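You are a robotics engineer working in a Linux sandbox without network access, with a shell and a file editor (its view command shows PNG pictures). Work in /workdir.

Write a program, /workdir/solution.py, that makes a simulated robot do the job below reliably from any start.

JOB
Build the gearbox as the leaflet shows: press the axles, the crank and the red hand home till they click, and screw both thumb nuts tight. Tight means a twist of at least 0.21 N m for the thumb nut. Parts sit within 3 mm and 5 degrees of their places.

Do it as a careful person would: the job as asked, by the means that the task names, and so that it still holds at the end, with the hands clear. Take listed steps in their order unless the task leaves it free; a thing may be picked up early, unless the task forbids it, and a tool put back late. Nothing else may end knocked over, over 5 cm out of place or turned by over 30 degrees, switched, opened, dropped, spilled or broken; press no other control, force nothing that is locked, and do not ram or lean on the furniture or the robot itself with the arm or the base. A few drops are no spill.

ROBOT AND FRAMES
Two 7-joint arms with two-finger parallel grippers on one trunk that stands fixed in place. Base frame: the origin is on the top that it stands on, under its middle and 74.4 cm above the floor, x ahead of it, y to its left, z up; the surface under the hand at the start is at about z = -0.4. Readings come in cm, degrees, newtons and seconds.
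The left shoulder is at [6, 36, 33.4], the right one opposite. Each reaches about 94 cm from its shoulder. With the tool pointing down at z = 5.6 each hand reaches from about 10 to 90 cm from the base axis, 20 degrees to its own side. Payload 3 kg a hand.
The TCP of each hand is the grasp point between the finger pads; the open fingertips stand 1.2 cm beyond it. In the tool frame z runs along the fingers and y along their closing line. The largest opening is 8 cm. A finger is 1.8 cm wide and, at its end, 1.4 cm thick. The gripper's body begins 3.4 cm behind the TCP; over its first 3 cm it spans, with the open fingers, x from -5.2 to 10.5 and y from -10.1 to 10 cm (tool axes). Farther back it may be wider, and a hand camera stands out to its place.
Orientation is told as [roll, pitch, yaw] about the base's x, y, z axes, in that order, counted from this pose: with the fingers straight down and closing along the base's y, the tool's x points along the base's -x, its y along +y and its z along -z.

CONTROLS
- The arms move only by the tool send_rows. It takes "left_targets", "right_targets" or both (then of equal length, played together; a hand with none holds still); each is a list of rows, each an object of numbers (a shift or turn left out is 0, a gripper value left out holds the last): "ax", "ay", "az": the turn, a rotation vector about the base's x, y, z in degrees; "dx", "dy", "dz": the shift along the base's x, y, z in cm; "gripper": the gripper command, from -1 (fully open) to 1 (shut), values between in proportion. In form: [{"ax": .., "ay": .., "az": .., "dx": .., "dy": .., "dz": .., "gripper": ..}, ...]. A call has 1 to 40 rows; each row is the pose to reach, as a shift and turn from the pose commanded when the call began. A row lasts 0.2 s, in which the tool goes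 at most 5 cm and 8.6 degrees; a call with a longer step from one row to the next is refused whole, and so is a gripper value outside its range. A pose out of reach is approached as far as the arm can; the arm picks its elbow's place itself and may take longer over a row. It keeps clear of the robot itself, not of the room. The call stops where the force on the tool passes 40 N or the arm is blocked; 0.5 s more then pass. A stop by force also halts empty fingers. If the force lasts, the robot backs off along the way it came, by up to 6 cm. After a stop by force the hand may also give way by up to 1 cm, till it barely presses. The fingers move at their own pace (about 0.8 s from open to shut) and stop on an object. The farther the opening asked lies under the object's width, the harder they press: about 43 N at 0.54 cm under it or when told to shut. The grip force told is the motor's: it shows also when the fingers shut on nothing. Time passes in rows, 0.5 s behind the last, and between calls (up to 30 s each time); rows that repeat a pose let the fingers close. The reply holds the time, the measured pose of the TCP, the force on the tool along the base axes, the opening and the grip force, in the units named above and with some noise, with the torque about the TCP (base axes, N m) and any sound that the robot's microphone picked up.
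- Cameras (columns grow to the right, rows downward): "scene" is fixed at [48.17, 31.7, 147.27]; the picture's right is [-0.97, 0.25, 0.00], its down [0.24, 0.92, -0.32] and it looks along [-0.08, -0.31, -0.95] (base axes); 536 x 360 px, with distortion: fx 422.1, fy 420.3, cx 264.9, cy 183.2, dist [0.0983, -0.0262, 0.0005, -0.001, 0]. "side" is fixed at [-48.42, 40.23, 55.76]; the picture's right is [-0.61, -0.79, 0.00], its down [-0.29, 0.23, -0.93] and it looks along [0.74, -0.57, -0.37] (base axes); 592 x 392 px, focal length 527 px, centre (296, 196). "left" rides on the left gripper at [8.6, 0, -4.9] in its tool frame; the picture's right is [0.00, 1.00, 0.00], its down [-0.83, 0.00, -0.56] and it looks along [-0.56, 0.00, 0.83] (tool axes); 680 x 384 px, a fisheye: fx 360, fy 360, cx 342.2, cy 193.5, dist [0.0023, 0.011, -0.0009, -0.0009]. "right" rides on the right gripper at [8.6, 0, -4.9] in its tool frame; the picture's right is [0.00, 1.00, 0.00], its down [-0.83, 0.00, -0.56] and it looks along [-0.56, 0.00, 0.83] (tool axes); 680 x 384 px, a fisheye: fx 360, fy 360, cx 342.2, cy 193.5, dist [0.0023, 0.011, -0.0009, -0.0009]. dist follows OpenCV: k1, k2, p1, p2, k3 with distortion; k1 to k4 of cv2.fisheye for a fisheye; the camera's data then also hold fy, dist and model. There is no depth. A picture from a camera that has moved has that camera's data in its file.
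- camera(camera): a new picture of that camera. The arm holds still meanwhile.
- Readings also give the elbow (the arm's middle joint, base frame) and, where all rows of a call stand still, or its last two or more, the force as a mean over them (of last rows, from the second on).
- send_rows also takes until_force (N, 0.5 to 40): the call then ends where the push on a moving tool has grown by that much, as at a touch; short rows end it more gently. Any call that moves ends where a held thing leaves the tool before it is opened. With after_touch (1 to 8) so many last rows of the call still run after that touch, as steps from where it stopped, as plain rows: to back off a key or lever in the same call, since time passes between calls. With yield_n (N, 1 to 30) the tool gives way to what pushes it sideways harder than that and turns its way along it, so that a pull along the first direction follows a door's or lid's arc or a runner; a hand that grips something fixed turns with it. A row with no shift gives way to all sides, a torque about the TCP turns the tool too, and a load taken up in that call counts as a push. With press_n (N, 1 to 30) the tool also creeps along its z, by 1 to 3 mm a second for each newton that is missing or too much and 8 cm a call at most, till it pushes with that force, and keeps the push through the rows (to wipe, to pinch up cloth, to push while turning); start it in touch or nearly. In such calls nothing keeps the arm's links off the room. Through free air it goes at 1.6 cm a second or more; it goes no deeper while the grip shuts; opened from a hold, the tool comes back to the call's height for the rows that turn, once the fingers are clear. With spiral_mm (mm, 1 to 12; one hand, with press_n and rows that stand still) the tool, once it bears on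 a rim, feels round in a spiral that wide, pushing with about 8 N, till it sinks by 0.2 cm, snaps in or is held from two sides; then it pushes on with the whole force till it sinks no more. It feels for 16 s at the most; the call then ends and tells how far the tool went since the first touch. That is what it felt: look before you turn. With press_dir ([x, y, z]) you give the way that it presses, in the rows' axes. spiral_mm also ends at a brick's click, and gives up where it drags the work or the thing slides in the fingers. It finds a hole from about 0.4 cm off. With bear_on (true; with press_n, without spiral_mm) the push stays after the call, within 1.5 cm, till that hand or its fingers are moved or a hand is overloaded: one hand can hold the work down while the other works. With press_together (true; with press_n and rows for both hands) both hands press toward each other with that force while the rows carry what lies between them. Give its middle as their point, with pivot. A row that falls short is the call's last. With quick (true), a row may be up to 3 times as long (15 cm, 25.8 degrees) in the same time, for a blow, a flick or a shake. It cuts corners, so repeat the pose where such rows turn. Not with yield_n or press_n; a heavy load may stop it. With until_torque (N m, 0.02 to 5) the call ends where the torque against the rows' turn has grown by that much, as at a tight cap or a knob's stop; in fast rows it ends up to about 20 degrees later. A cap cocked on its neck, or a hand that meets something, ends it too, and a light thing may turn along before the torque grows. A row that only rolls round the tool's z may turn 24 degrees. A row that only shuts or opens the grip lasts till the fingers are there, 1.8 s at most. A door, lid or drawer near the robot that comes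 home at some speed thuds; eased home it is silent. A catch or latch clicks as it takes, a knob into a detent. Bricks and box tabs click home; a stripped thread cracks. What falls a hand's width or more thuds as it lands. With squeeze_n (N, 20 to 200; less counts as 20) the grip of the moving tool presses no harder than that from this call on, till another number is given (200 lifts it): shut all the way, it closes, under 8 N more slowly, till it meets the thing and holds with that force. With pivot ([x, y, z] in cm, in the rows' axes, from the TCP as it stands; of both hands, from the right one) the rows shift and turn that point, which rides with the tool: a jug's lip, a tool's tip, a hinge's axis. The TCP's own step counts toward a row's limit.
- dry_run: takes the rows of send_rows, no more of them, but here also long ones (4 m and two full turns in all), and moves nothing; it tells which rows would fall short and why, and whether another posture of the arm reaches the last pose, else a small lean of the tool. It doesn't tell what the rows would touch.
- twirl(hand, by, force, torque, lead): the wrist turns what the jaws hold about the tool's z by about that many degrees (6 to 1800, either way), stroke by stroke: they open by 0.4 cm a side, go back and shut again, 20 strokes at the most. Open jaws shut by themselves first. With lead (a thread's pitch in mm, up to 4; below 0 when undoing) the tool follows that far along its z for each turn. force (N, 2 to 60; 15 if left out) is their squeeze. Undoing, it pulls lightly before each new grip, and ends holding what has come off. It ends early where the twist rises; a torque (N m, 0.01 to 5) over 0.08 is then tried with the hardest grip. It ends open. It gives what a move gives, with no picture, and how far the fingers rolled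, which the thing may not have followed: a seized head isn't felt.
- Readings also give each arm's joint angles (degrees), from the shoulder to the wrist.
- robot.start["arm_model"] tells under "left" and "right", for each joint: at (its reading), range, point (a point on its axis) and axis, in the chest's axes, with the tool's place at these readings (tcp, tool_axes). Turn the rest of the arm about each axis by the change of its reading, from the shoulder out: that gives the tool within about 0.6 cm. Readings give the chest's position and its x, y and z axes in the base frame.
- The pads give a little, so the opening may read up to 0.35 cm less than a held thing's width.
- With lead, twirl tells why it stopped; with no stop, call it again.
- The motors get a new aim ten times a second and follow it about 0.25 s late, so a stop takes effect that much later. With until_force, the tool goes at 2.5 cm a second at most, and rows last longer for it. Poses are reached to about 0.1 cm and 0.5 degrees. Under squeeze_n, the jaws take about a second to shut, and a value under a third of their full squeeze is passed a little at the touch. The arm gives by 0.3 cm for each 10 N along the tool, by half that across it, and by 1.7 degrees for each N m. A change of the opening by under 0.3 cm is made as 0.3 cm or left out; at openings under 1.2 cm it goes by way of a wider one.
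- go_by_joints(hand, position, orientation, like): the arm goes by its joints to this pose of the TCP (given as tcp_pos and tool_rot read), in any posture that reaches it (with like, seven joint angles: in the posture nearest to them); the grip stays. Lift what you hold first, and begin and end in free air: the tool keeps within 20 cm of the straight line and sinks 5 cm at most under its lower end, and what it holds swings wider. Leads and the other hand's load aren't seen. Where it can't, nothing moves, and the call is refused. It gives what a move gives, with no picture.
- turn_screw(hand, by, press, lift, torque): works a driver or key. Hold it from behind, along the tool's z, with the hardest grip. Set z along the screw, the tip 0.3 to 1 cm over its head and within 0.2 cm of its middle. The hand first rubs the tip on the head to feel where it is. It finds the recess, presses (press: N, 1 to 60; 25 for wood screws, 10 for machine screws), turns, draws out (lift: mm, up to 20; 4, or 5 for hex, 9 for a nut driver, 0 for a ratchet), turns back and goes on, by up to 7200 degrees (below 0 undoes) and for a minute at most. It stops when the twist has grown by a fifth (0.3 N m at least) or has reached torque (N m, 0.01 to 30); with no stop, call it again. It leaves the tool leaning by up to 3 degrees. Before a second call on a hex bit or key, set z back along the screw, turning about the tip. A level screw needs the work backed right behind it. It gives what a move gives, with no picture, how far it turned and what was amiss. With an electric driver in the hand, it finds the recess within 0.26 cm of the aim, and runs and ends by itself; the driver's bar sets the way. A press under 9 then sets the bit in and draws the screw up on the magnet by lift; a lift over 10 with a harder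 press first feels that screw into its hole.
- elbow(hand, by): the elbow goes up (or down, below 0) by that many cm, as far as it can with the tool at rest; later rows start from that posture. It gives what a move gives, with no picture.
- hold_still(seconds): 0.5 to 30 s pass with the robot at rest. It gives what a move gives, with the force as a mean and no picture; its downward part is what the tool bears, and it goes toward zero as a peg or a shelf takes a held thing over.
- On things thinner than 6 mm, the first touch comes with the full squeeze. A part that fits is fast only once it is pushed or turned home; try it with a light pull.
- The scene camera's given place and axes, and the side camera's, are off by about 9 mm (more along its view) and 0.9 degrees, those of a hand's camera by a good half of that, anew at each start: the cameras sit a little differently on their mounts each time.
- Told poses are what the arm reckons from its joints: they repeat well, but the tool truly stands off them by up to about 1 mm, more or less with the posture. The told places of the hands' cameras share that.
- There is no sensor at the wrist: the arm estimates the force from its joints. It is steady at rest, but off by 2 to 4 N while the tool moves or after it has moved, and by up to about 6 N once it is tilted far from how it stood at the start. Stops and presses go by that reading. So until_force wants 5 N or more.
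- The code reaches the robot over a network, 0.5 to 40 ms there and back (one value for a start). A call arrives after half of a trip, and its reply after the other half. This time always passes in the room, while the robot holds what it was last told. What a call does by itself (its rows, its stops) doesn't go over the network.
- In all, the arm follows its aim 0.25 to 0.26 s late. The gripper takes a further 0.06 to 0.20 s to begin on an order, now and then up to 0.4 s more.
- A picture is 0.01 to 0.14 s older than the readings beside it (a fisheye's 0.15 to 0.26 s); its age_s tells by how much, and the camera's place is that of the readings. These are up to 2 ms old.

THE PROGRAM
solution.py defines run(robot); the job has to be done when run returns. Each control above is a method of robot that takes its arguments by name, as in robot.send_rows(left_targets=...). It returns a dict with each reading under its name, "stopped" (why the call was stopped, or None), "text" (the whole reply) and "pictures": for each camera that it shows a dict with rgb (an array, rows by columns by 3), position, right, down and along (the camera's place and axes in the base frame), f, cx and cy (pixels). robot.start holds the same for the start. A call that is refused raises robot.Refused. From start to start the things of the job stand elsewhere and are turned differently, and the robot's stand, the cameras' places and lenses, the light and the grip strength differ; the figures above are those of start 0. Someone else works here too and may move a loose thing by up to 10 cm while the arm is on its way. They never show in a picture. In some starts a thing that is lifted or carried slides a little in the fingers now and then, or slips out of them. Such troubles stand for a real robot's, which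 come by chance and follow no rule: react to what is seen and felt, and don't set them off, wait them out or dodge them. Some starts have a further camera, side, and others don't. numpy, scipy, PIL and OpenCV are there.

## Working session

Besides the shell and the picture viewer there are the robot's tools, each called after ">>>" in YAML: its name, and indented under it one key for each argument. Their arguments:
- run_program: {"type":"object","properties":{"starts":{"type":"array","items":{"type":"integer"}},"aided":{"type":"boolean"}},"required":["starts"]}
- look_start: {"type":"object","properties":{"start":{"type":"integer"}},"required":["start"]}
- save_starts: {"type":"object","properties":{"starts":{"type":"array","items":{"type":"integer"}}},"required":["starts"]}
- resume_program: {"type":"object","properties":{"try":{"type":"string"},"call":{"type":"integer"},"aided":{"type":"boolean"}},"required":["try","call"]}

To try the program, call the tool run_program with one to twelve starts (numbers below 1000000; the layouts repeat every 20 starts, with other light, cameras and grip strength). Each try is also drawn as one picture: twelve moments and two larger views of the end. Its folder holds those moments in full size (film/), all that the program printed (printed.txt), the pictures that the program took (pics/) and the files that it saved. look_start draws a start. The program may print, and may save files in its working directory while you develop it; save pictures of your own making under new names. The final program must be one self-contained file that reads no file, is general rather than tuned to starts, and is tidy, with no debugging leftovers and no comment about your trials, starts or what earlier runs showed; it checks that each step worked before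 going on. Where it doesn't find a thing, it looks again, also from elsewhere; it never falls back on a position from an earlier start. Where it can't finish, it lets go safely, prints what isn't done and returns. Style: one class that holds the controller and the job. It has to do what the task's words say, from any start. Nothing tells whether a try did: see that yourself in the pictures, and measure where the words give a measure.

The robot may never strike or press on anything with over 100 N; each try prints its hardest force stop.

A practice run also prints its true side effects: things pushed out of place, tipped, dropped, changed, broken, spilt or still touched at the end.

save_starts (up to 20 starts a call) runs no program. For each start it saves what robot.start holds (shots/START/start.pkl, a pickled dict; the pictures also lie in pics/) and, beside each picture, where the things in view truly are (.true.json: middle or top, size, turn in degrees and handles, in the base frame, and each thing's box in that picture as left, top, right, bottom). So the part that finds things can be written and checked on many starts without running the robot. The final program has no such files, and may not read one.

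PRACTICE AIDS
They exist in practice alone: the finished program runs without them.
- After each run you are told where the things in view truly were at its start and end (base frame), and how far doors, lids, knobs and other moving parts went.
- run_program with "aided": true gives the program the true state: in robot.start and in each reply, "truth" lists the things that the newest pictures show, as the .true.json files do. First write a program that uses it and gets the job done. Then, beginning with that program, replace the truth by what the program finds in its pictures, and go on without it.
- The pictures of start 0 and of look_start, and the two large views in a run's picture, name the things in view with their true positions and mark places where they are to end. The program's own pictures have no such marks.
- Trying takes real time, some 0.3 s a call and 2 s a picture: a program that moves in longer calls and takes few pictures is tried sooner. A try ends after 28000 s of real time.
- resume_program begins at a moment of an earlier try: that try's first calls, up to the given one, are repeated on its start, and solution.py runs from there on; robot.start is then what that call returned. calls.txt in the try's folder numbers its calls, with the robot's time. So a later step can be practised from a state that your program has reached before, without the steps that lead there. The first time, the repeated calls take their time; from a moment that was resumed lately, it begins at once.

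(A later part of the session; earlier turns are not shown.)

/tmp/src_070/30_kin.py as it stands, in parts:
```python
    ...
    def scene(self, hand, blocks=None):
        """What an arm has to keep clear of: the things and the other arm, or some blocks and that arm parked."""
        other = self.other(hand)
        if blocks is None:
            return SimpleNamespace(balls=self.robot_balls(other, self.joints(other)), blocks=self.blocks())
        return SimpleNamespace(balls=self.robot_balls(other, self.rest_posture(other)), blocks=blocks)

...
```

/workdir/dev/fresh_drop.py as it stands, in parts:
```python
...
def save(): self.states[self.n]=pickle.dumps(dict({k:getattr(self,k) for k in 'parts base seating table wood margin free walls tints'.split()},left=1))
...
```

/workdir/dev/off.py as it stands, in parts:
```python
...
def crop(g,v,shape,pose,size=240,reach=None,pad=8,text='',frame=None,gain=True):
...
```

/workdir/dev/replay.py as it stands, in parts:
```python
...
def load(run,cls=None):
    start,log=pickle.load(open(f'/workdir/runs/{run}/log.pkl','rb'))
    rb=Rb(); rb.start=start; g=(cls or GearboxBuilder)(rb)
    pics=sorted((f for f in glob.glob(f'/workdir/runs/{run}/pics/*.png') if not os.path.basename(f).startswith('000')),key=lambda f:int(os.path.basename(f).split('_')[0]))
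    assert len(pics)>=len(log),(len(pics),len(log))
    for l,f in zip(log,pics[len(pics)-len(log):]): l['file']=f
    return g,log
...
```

```bash
cd /workdir; sed -n 1690,1907p solution.py; grep -n "TIGHT" solution.py | head -3
```

```text
        pose = self.fit([view], shape, self.base.pose, (0.3, 0.3, 0.1, 0, 0, 0.7), (6, 3, 2))
        if self.support(view, shape, pose) > 0.45:
            self.base.pose = self.raised(pose, self.table - pose[2, 3])
        elif not self.base.confirmed:
            raise self.Setback("the base is not where it was", self.base)

    def thread(self, step):
        """Brings the carried part over its hole or pin, lowers it, turning a gear till its teeth mesh, and lets go."""
        hand, part, held = self.load.hand, self.load.part, self.load.held
        station = self.go_to(self.deliveries(hand, step, held, self.blocks()))
        self.sight_base(hand)
        over, mouth, _ = self.approach(step, held, station.turn)
        shift, outward = self.seek(hand, mouth, 0.4 if step.how == "press" else 0.8), 0.1 * self.base.pose[:3, 0]
        for turn in self.MESHING if step.how == "mesh" else (0,):
            end = self.shifted(self.approach(step, held, station.turn + turn)[2], shift + bool(turn) * outward)
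            if turn:
                self.move(hand, self.raised(self.aim[hand], 0.7))
                self.move(hand, self.raised(end, self.above(hand, end)))
            if self.lower(hand, end, 0.2, 11 if turn else 7) < 0.55:
                break
        for force in (12, 24) if step.how == "press" and self.above(hand, end) < 1.6 else ():
            if force == 12 or not self.clicked:
                self.move(hand, self.raised(end, -0.9), 0.08, until_force=force)
        self.release(hand, part.kind.width + 1, [self.raised(self.aim[hand], -self.above(hand, over)), end])
        part.pose = self.shifted(part.pose, -shift)

    def either_hand(self, options, x):
        """Yields stations of both hands at a place along the base, where they may touch what stands there."""
        blocks, place = self.blocks(), self.apply(self.base.pose, (x, 0, 0))
        return self.both_stations(options, blocks[np.hypot(*(blocks[:, :2] - place[:2]).T) > 0.8])

    def feel(self, x, top, straddle=0.0, press=False):
        """Lowers the fingertips on to a place along the base, and may press there till it clicks.

        Returns by how much they stay higher than the top that is expected.
        """
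        options = []
        for yaw, tilt in product(range(0, 360, 15), self.TILTS):
            local = self.pose((x, 0, top), yaw, tilt) @ self.DOWN @ self.pose((0.8 * np.sign(tilt), 0, -1.2))
            options.append(SimpleNamespace(way=[self.raised(self.base.pose @ local, up) for up in (4.5, 0.2)],
                                           local=local, opening=straddle, cost=abs(tilt) / 25))
        station = self.go_to(self.either_hand(options, x))
        hand = station.hand
        self.sight_base(hand)
        goal = self.base.pose @ station.local
        if self.lower(hand, self.raised(goal, 1), 0.4) < 0.2:
            self.lower(hand, self.raised(goal, -0.7), 0.1)
        high = self.above(hand, goal)
        for depth in np.arange(0.5, 2.4, 0.25) if press and -0.3 < high < 1.4 else ():
            drift = (self.tool(hand) - self.aim[hand])[:3, 3] * (1, 1, 0)
            self.move(hand, self.shifted(self.raised(goal, high - depth), -drift), 0.1)
            high = self.above(hand, goal)
            if self.clicked or self.state["stopped"] or self.force(hand)[2] > self.FIRM:
                break
        self.move(hand, self.raised(goal, 4.5), 1.5)
        return high

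    def free_turn(self, hand, poses, blocks):
        """How many of some poses the tool can go through from where it is."""
        postures = self.trace(hand, self.joints(hand), poses, self.scene(hand, blocks), self.opening(hand))
        short = re.search(r"row (\d+)", self.robot.dry_run(**self.rows(hand, poses))["text"])
        return max(min(len(postures), int(short[1]) - 2 if short else len(poses)), 0)

    def screw(self, step, high):
        """Runs a nut that stands so high down its stud, stroke by stroke; tells whether it then resisted two twists."""
        nut = self.part("nut", self.base.pose @ self.seat(step), 1)

        def turned(tool, angle, up=0.0):
            return nut.pose @ self.pose((0, 0, max(up, 0.05)), -angle) @ np.linalg.inv(nut.pose) @ tool

        options = [grasp for tilt in self.TILTS for grasp in self.grasps(nut, tilt, 0.8)]
        for option in options:
            tool = option.way[-1]
            option.way = [self.raised(tool, 4)] + [turned(tool, angle) for angle in (0, 20, 0, -20, 0)]
            option.cost *= 3
        station = self.go_to(self.either_hand(options, step.x))
        hand, tool, blocks = station.hand, station.way[-1], self.blocks()
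        blocks = blocks[np.hypot(*(blocks[:, :2] - nut.pose[:2, 3]).T) > 0.8]
        if self.lower(hand, turned(tool, 0, high), 0.5) > 0.3:
            return False
        first, last = (pace * self.free_turn(hand, [turned(tool, pace * row, high) for row in range(1, 16)], blocks)
                       for pace in (-8, 8))

        def turn_to(angle, pace, lead=0.0, **options):
            start = -self.heading((self.aim[hand] @ np.linalg.inv(tool))[:3, 0])
            angles = np.linspace(start, angle, int(np.clip(np.ceil(abs(angle - start) / pace), 1, 40)) + 1)[1:]
            self.follow(hand, [turned(tool, each, high - lead * (each - start) / 360) for each in angles], **options)
            return (-self.heading((self.tool(hand) @ np.linalg.inv(tool))[:3, 0]) - start) / 360

        resisted = 0
        for _ in range(150 if last - first > 30 else 0):
            turn_to(first, 8)
            turn_to(first + 4, 2)
            self.grip(hand, 0, squeeze_n=20 if high > -0.1 else 35)
            if high <= -0.1:
                turn_to(first + 24, 1.5, until_torque=self.TIGHT)
                resisted += "torque" in (self.state["stopped"] or "")
            if resisted < 2:
                high -= self.PITCH * turn_to(last, 8, self.PITCH, squeeze_n=20, until_torque=1.5 * self.TIGHT)
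            self.grip(hand, station.opening)
            if resisted == 2 or high < -0.8:
                break
        self.move(hand, self.raised(self.aim[hand], 3.5), 1.5)
        return resisted == 2

    def settle(self, part, step):
        """Presses or screws home a part that is on its pin, as its step asks, and checks that it sits at its height."""
        kind, seat, pressed, high = part.kind, self.base.pose @ self.seat(step), step.how == "press", 0
        if "collar" in part.name:
            hand = min(self.HANDS, key=lambda hand: np.linalg.norm((self.tool(hand) - seat)[:3, 3]))
            seen = (self.agreement(self.look(hand), self.shape(kind, seat), seat) or 0) > 0.4
            high = 0 if seen or self.belief(self.inspect(seat[:3, 3], 3), kind, seat) > 0.35 else -9
        elif not (pressed and self.clicked):
            high = self.feel(step.x, step.home + kind.top, kind.straddle, pressed)
            high = 0 if pressed and self.clicked else high
        if step.how == "screw" and -0.3 < high < 1.5:
            high = self.feel(step.x, step.home + kind.top, kind.straddle) if self.screw(step, high) else 1
            if high > 0.2:
                raise self.Setback("the nut did not come tight")
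        turn, tolerance = self.heading((np.linalg.inv(seat) @ part.pose)[:3, 0]), 0.1 if pressed else 0.3
        part.pose = self.raised(seat @ self.pose(yaw=turn), high if high > -tolerance else 12)
        part.stuck = high > tolerance or high < -tolerance and pressed
        if high < -tolerance:
            raise self.Setback(f"the {part.name} is not at its place", part)
        if high > tolerance:
            raise self.Setback(f"the {part.name} sits {high * 10:.0f} mm high")
        part.seat = self.seat(step, turn)

    # ================================================================== the job
    def recover(self, setback, step):
        """Empties the hand and finds again what a setback has put in doubt."""
        print(f"Setback: {setback.args[0]}.")
        things = [self.load.part] if self.load else []
        things += [thing for thing in setback.args[1:] if not (things and thing is things[0])]
        self.let_go()
        for thing in things:
            seat = self.base.pose @ self.seat(step)
            if thing is self.base:
                self.locate(thing)
            elif not self.on_pin(thing.pose, step):
                for holder in self.holders_of(thing.pose):
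                    self.locate(holder)
                on_pin = [self.raised(seat, up) for up in np.arange(0, step.entry - step.home, 0.4)]
                self.locate(thing, thing.taken_at + on_pin)

    def attempt(self, step):
        """Takes a step one move further, keeping to a part that was taken before; tells whether it is done."""
        if not self.loose(step.name):
            self.search([], [step.name], True)
        parts = self.loose(step.name)
        if not parts:
            raise self.Setback(f"the {step.name} was not found")
        threaded = [part for part in parts if self.on_pin(part.pose, step)]
        if threaded and not threaded[0].stuck:
            self.settle(threaded[0], step)
            return True
        parts = threaded or [part for part in parts if part.taken_at] or parts
        pickup, taker = self.plan(step, parts)
        if not pickup:
            self.drag(parts[0])
            raise self.Setback(f"no hand got at the {step.name}", parts[0])
        self.pick(pickup)
        if taker:
            self.put_down(self.setdowns(pickup, self.load.held, taker))
        else:
            self.thread(step)
        return False

    def make_room(self, _):
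        """Moves a part away that no hand would get at once the gearbox stands; tells whether none is left to move."""
        cornered = [part for part in self.parts if part.name not in ("base", "holder", "axle")
                    and self.effort(part, self.blocks(part, True)) == np.inf]
        pickups = [pickup for part in cornered for pickup in self.all_pickups(part, self.blocks(part))]
        for pickup in sorted(pickups, key=lambda pickup: pickup.cost)[:12]:
            taker = SimpleNamespace(hand=pickup.hand, tilt=0)
            if next(self.setdowns(pickup, pickup.held, taker), None):
                self.pick(pickup)
                self.put_down(self.setdowns(pickup, self.load.held, taker))
                return False
        for part in cornered:
            if all(pickup.part is not part for pickup in pickups) and self.drag(part):
                raise self.Setback(f"no hand got at the {part.name}", part)
        return True

    def persist(self, action, step):
        """Repeats an action until it is done, recovering from setbacks; a posture that failed is barred for a while."""
        for part in self.parts:
            part.confirmed = False
        for tries in range(24):
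            if tries % 8 == 0:
                self.barred = {hand: [] for hand in self.HANDS}
            try:
                if action(step):
                    return
            except self.Setback as setback:
                self.recover(setback, step)
        raise self.Setback(f"too many tries at the {step.name}")

    def build(self):
        """Does the leaflet's steps in their order, and tells what is left if it cannot finish."""
        left = list(self.steps)
        try:
            self.survey()
            with suppress(self.Setback):
                self.persist(self.make_room, left[0])
            while left:
                self.persist(self.attempt, left[0])
                print(f"The {left.pop(0).name} {'has clicked home' if self.clicked else 'is in place'}.")
            print("The gearbox is built.")
        except (self.Setback, self.robot.Refused) as trouble:
            print(f"Stopped: {trouble.args[0]}. Not done: {', '.join(step.name for step in left)}.")
            self.let_go()
        for hand in self.HANDS:
            self.park(hand)


def run(robot):
    GearboxBuilder(robot).build()
98:    PITCH, TIGHT = 0.125, 0.3
1785:                turn_to(first + 24, 1.5, until_torque=self.TIGHT)
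1788:                high -= self.PITCH * turn_to(last, 8, self.PITCH, squeeze_n=20, until_torque=1.5 * self.TIGHT)
```

```bash
cd /workdir; cat > /tmp/ends70.py <<'E'
from PIL import Image, ImageDraw
import glob, json, numpy as np
base={163:(30.7,15.5),164:(29.7,17),165:(32.1,21.3),166:(19.7,12),167:(29.1,21.3),168:(30.4,22.7),170:(31.1,8.6),172:(31.8,24.3),173:(19.3,5.7),174:(15.9,2.1),175:(25.8,13.6),176:(29.3,1.0)}
full=[];crop=[]
for s,b in base.items():
    f=sorted(glob.glob(f'runs/070_start{s}/film/*.png'))[-1]
    im=Image.open(f).convert('RGB')
    j=json.load(open(sorted(glob.glob(f'runs/070_start{s}/pics/*scene.json'))[0]))
    if s==163: print(j.keys(), im.size)
    d=np.array([*b,6])-np.array(j['position'])
    z=d@j['along']; u=j['cx']+j['f']*(d@j['right'])/z; v=j['cy']+j['f']*(d@j['down'])/z
    sw=Image.open(sorted(glob.glob(f'runs/070_start{s}/pics/*scene.png'))[0]).size[0]
    k=im.size[0]/sw; r=j['f']*21/z*k
    c=im.crop((int(u*k-r),int(v*k-r*.67),int(u*k+r),int(v*k+r*.67))).resize((520,348),Image.LANCZOS)
    ImageDraw.Draw(c).text((3,3),str(s),fill=(255,255,0)); crop.append(c)
    im=im.resize((520,348)); ImageDraw.Draw(im).text((3,3),str(s),fill=(255,255,0)); full.append(im)
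for name,ims in (('ends070',full),('ends070c',crop)):
    W=Image.new('RGB',(520*3,348*4))
    for i,im in enumerate(ims): W.paste(im,((i%3)*520,(i//3)*348))
    W.save(f'v/{name}.png')
E
python /tmp/ends70.py
```

```text
dict_keys(['position', 'right', 'down', 'along', 'f', 'cx', 'cy', 'fy', 'dist', 'model', 'age_s']) (640, 400)
```

View /workdir/v/ends070.png

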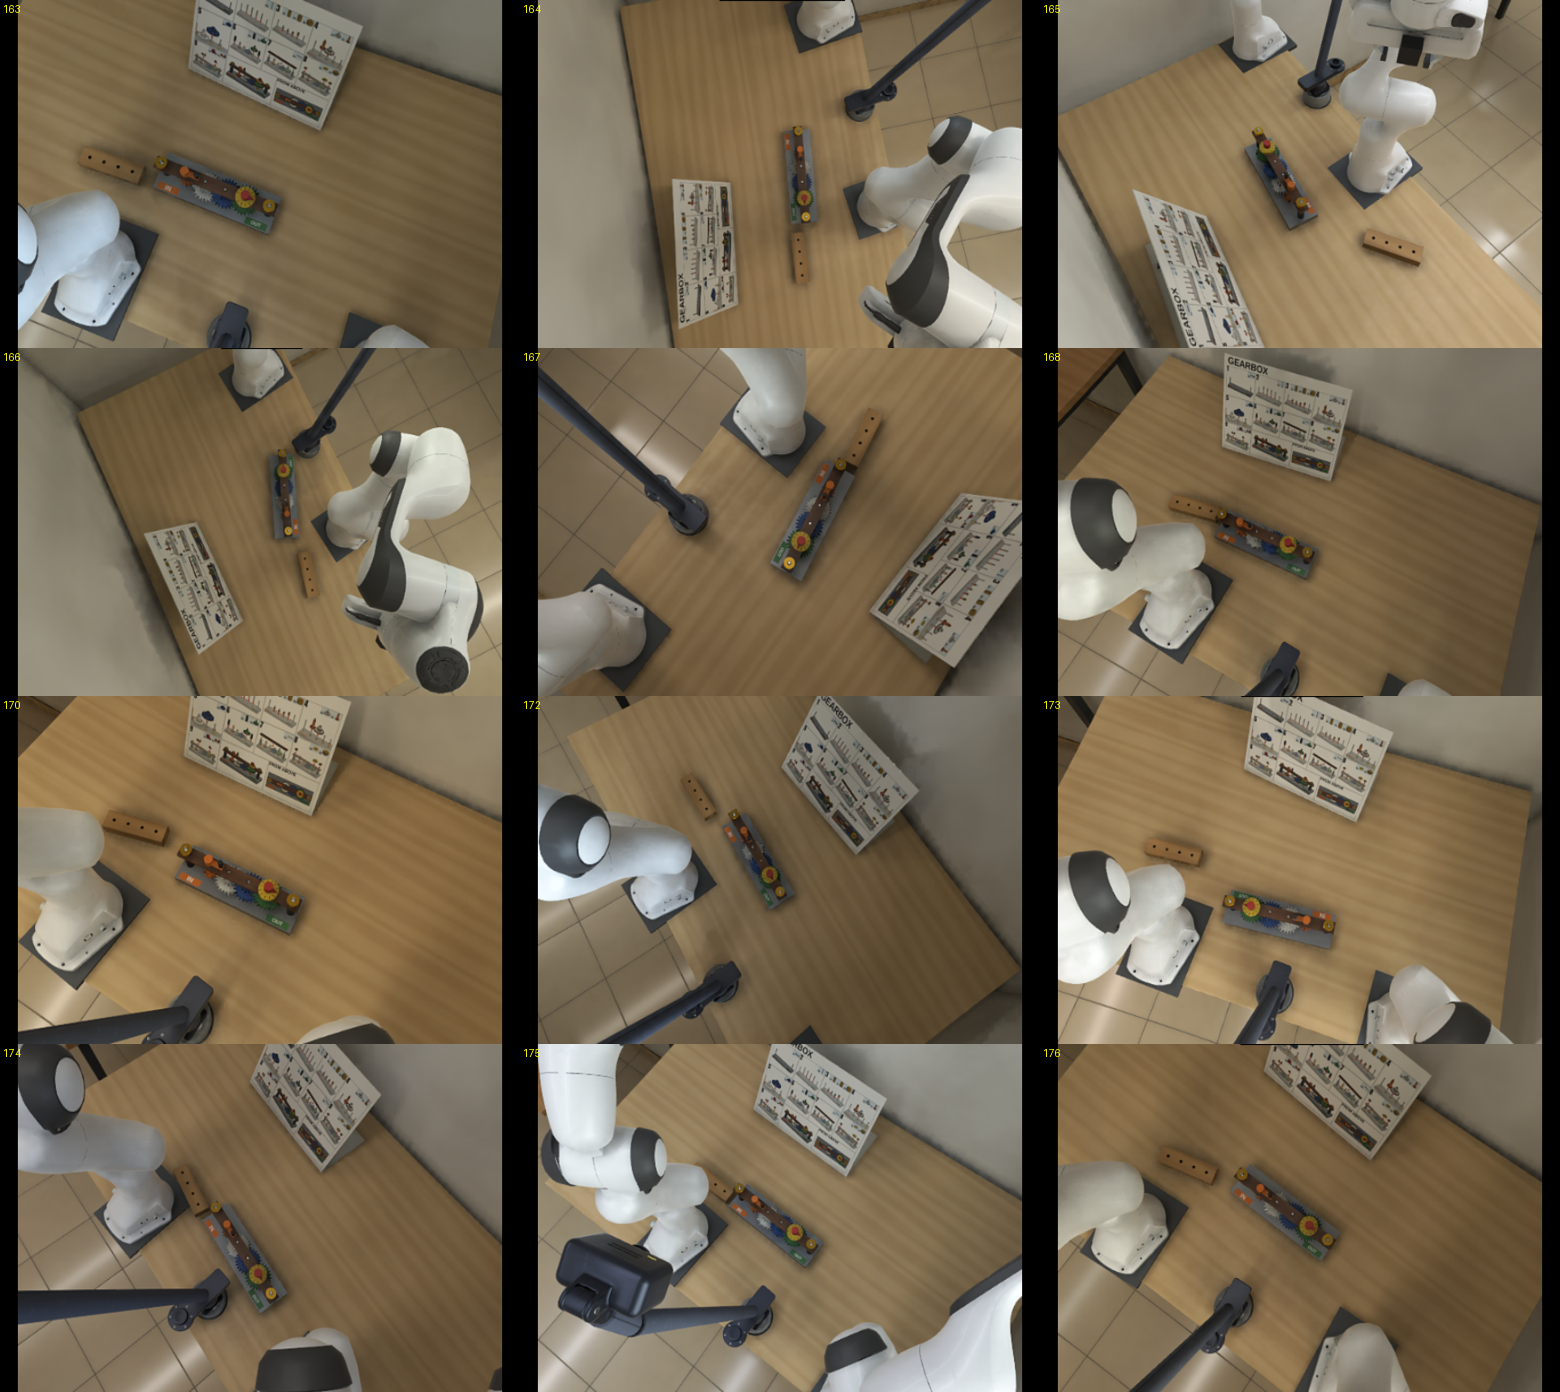

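View /workdir/v/ends070c.png

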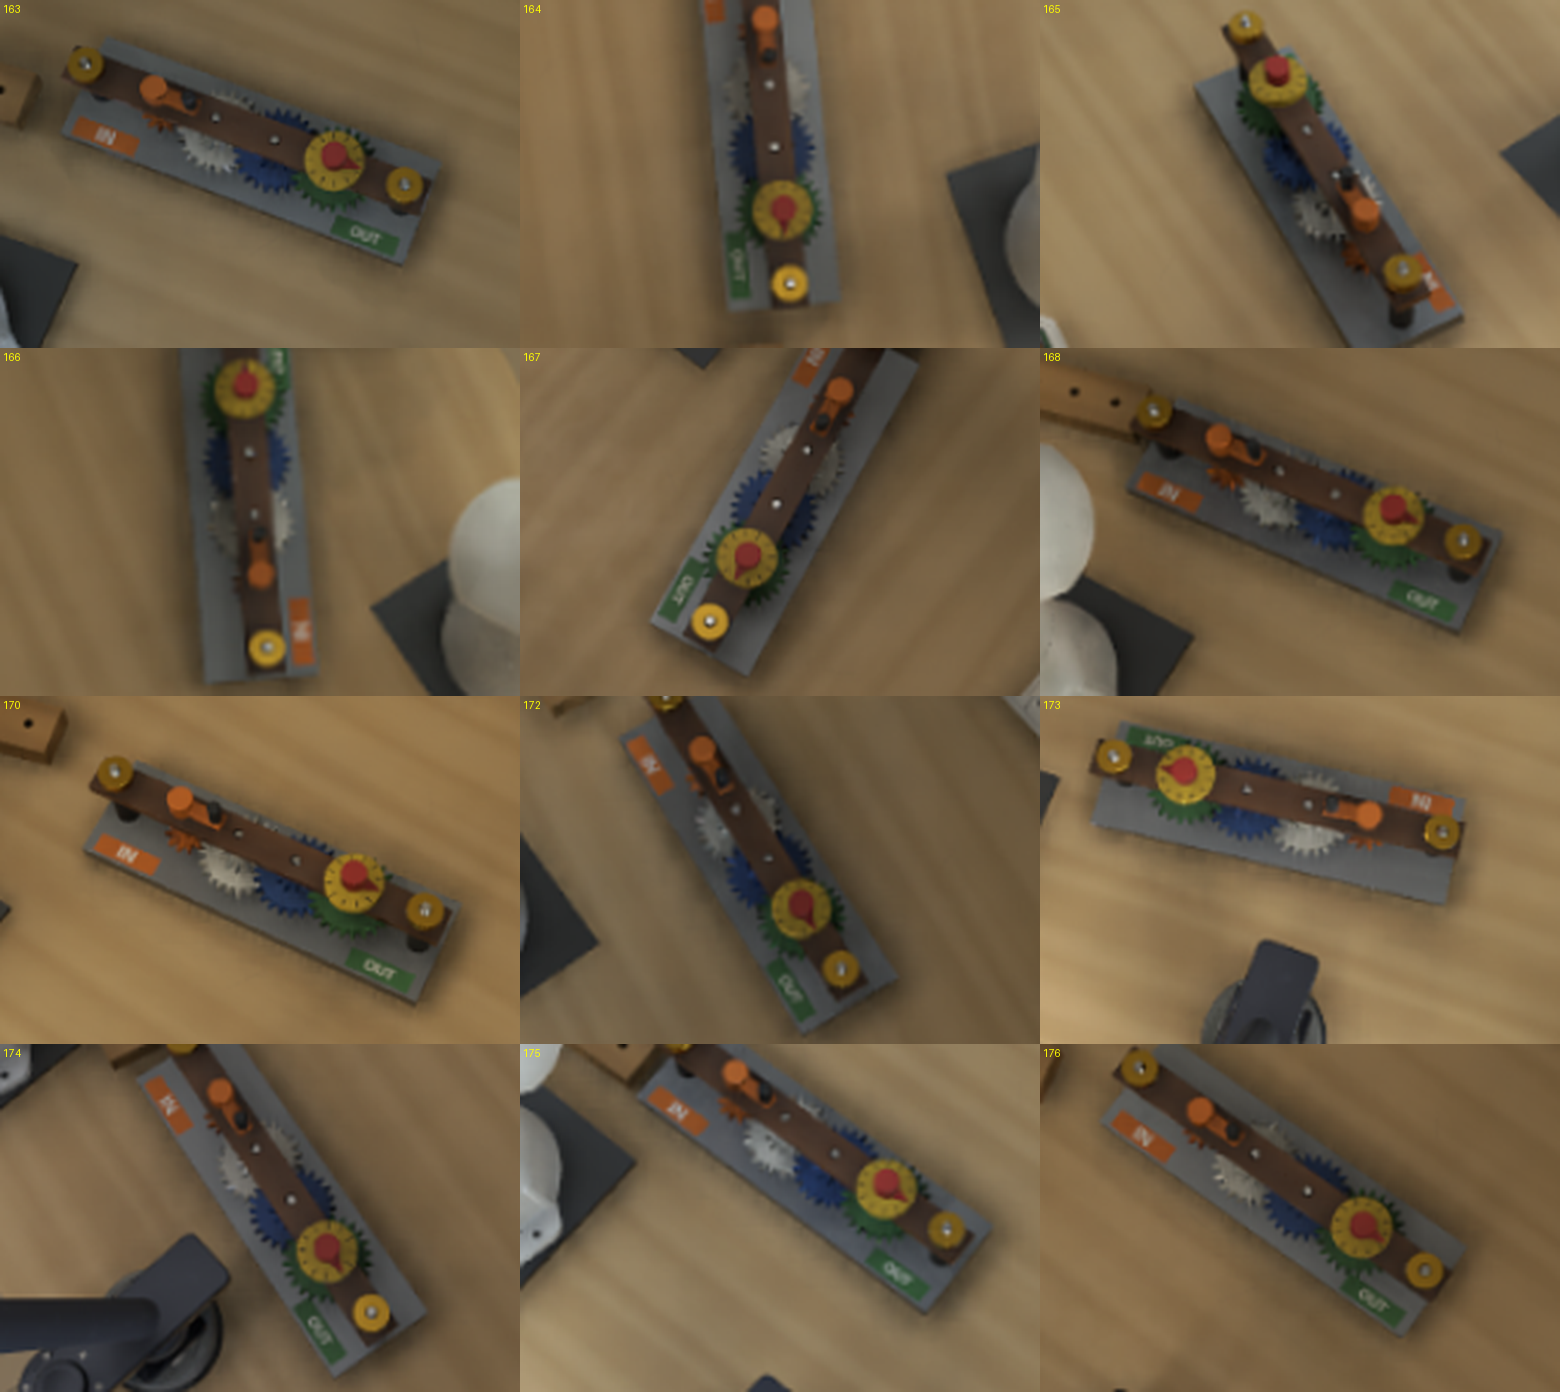

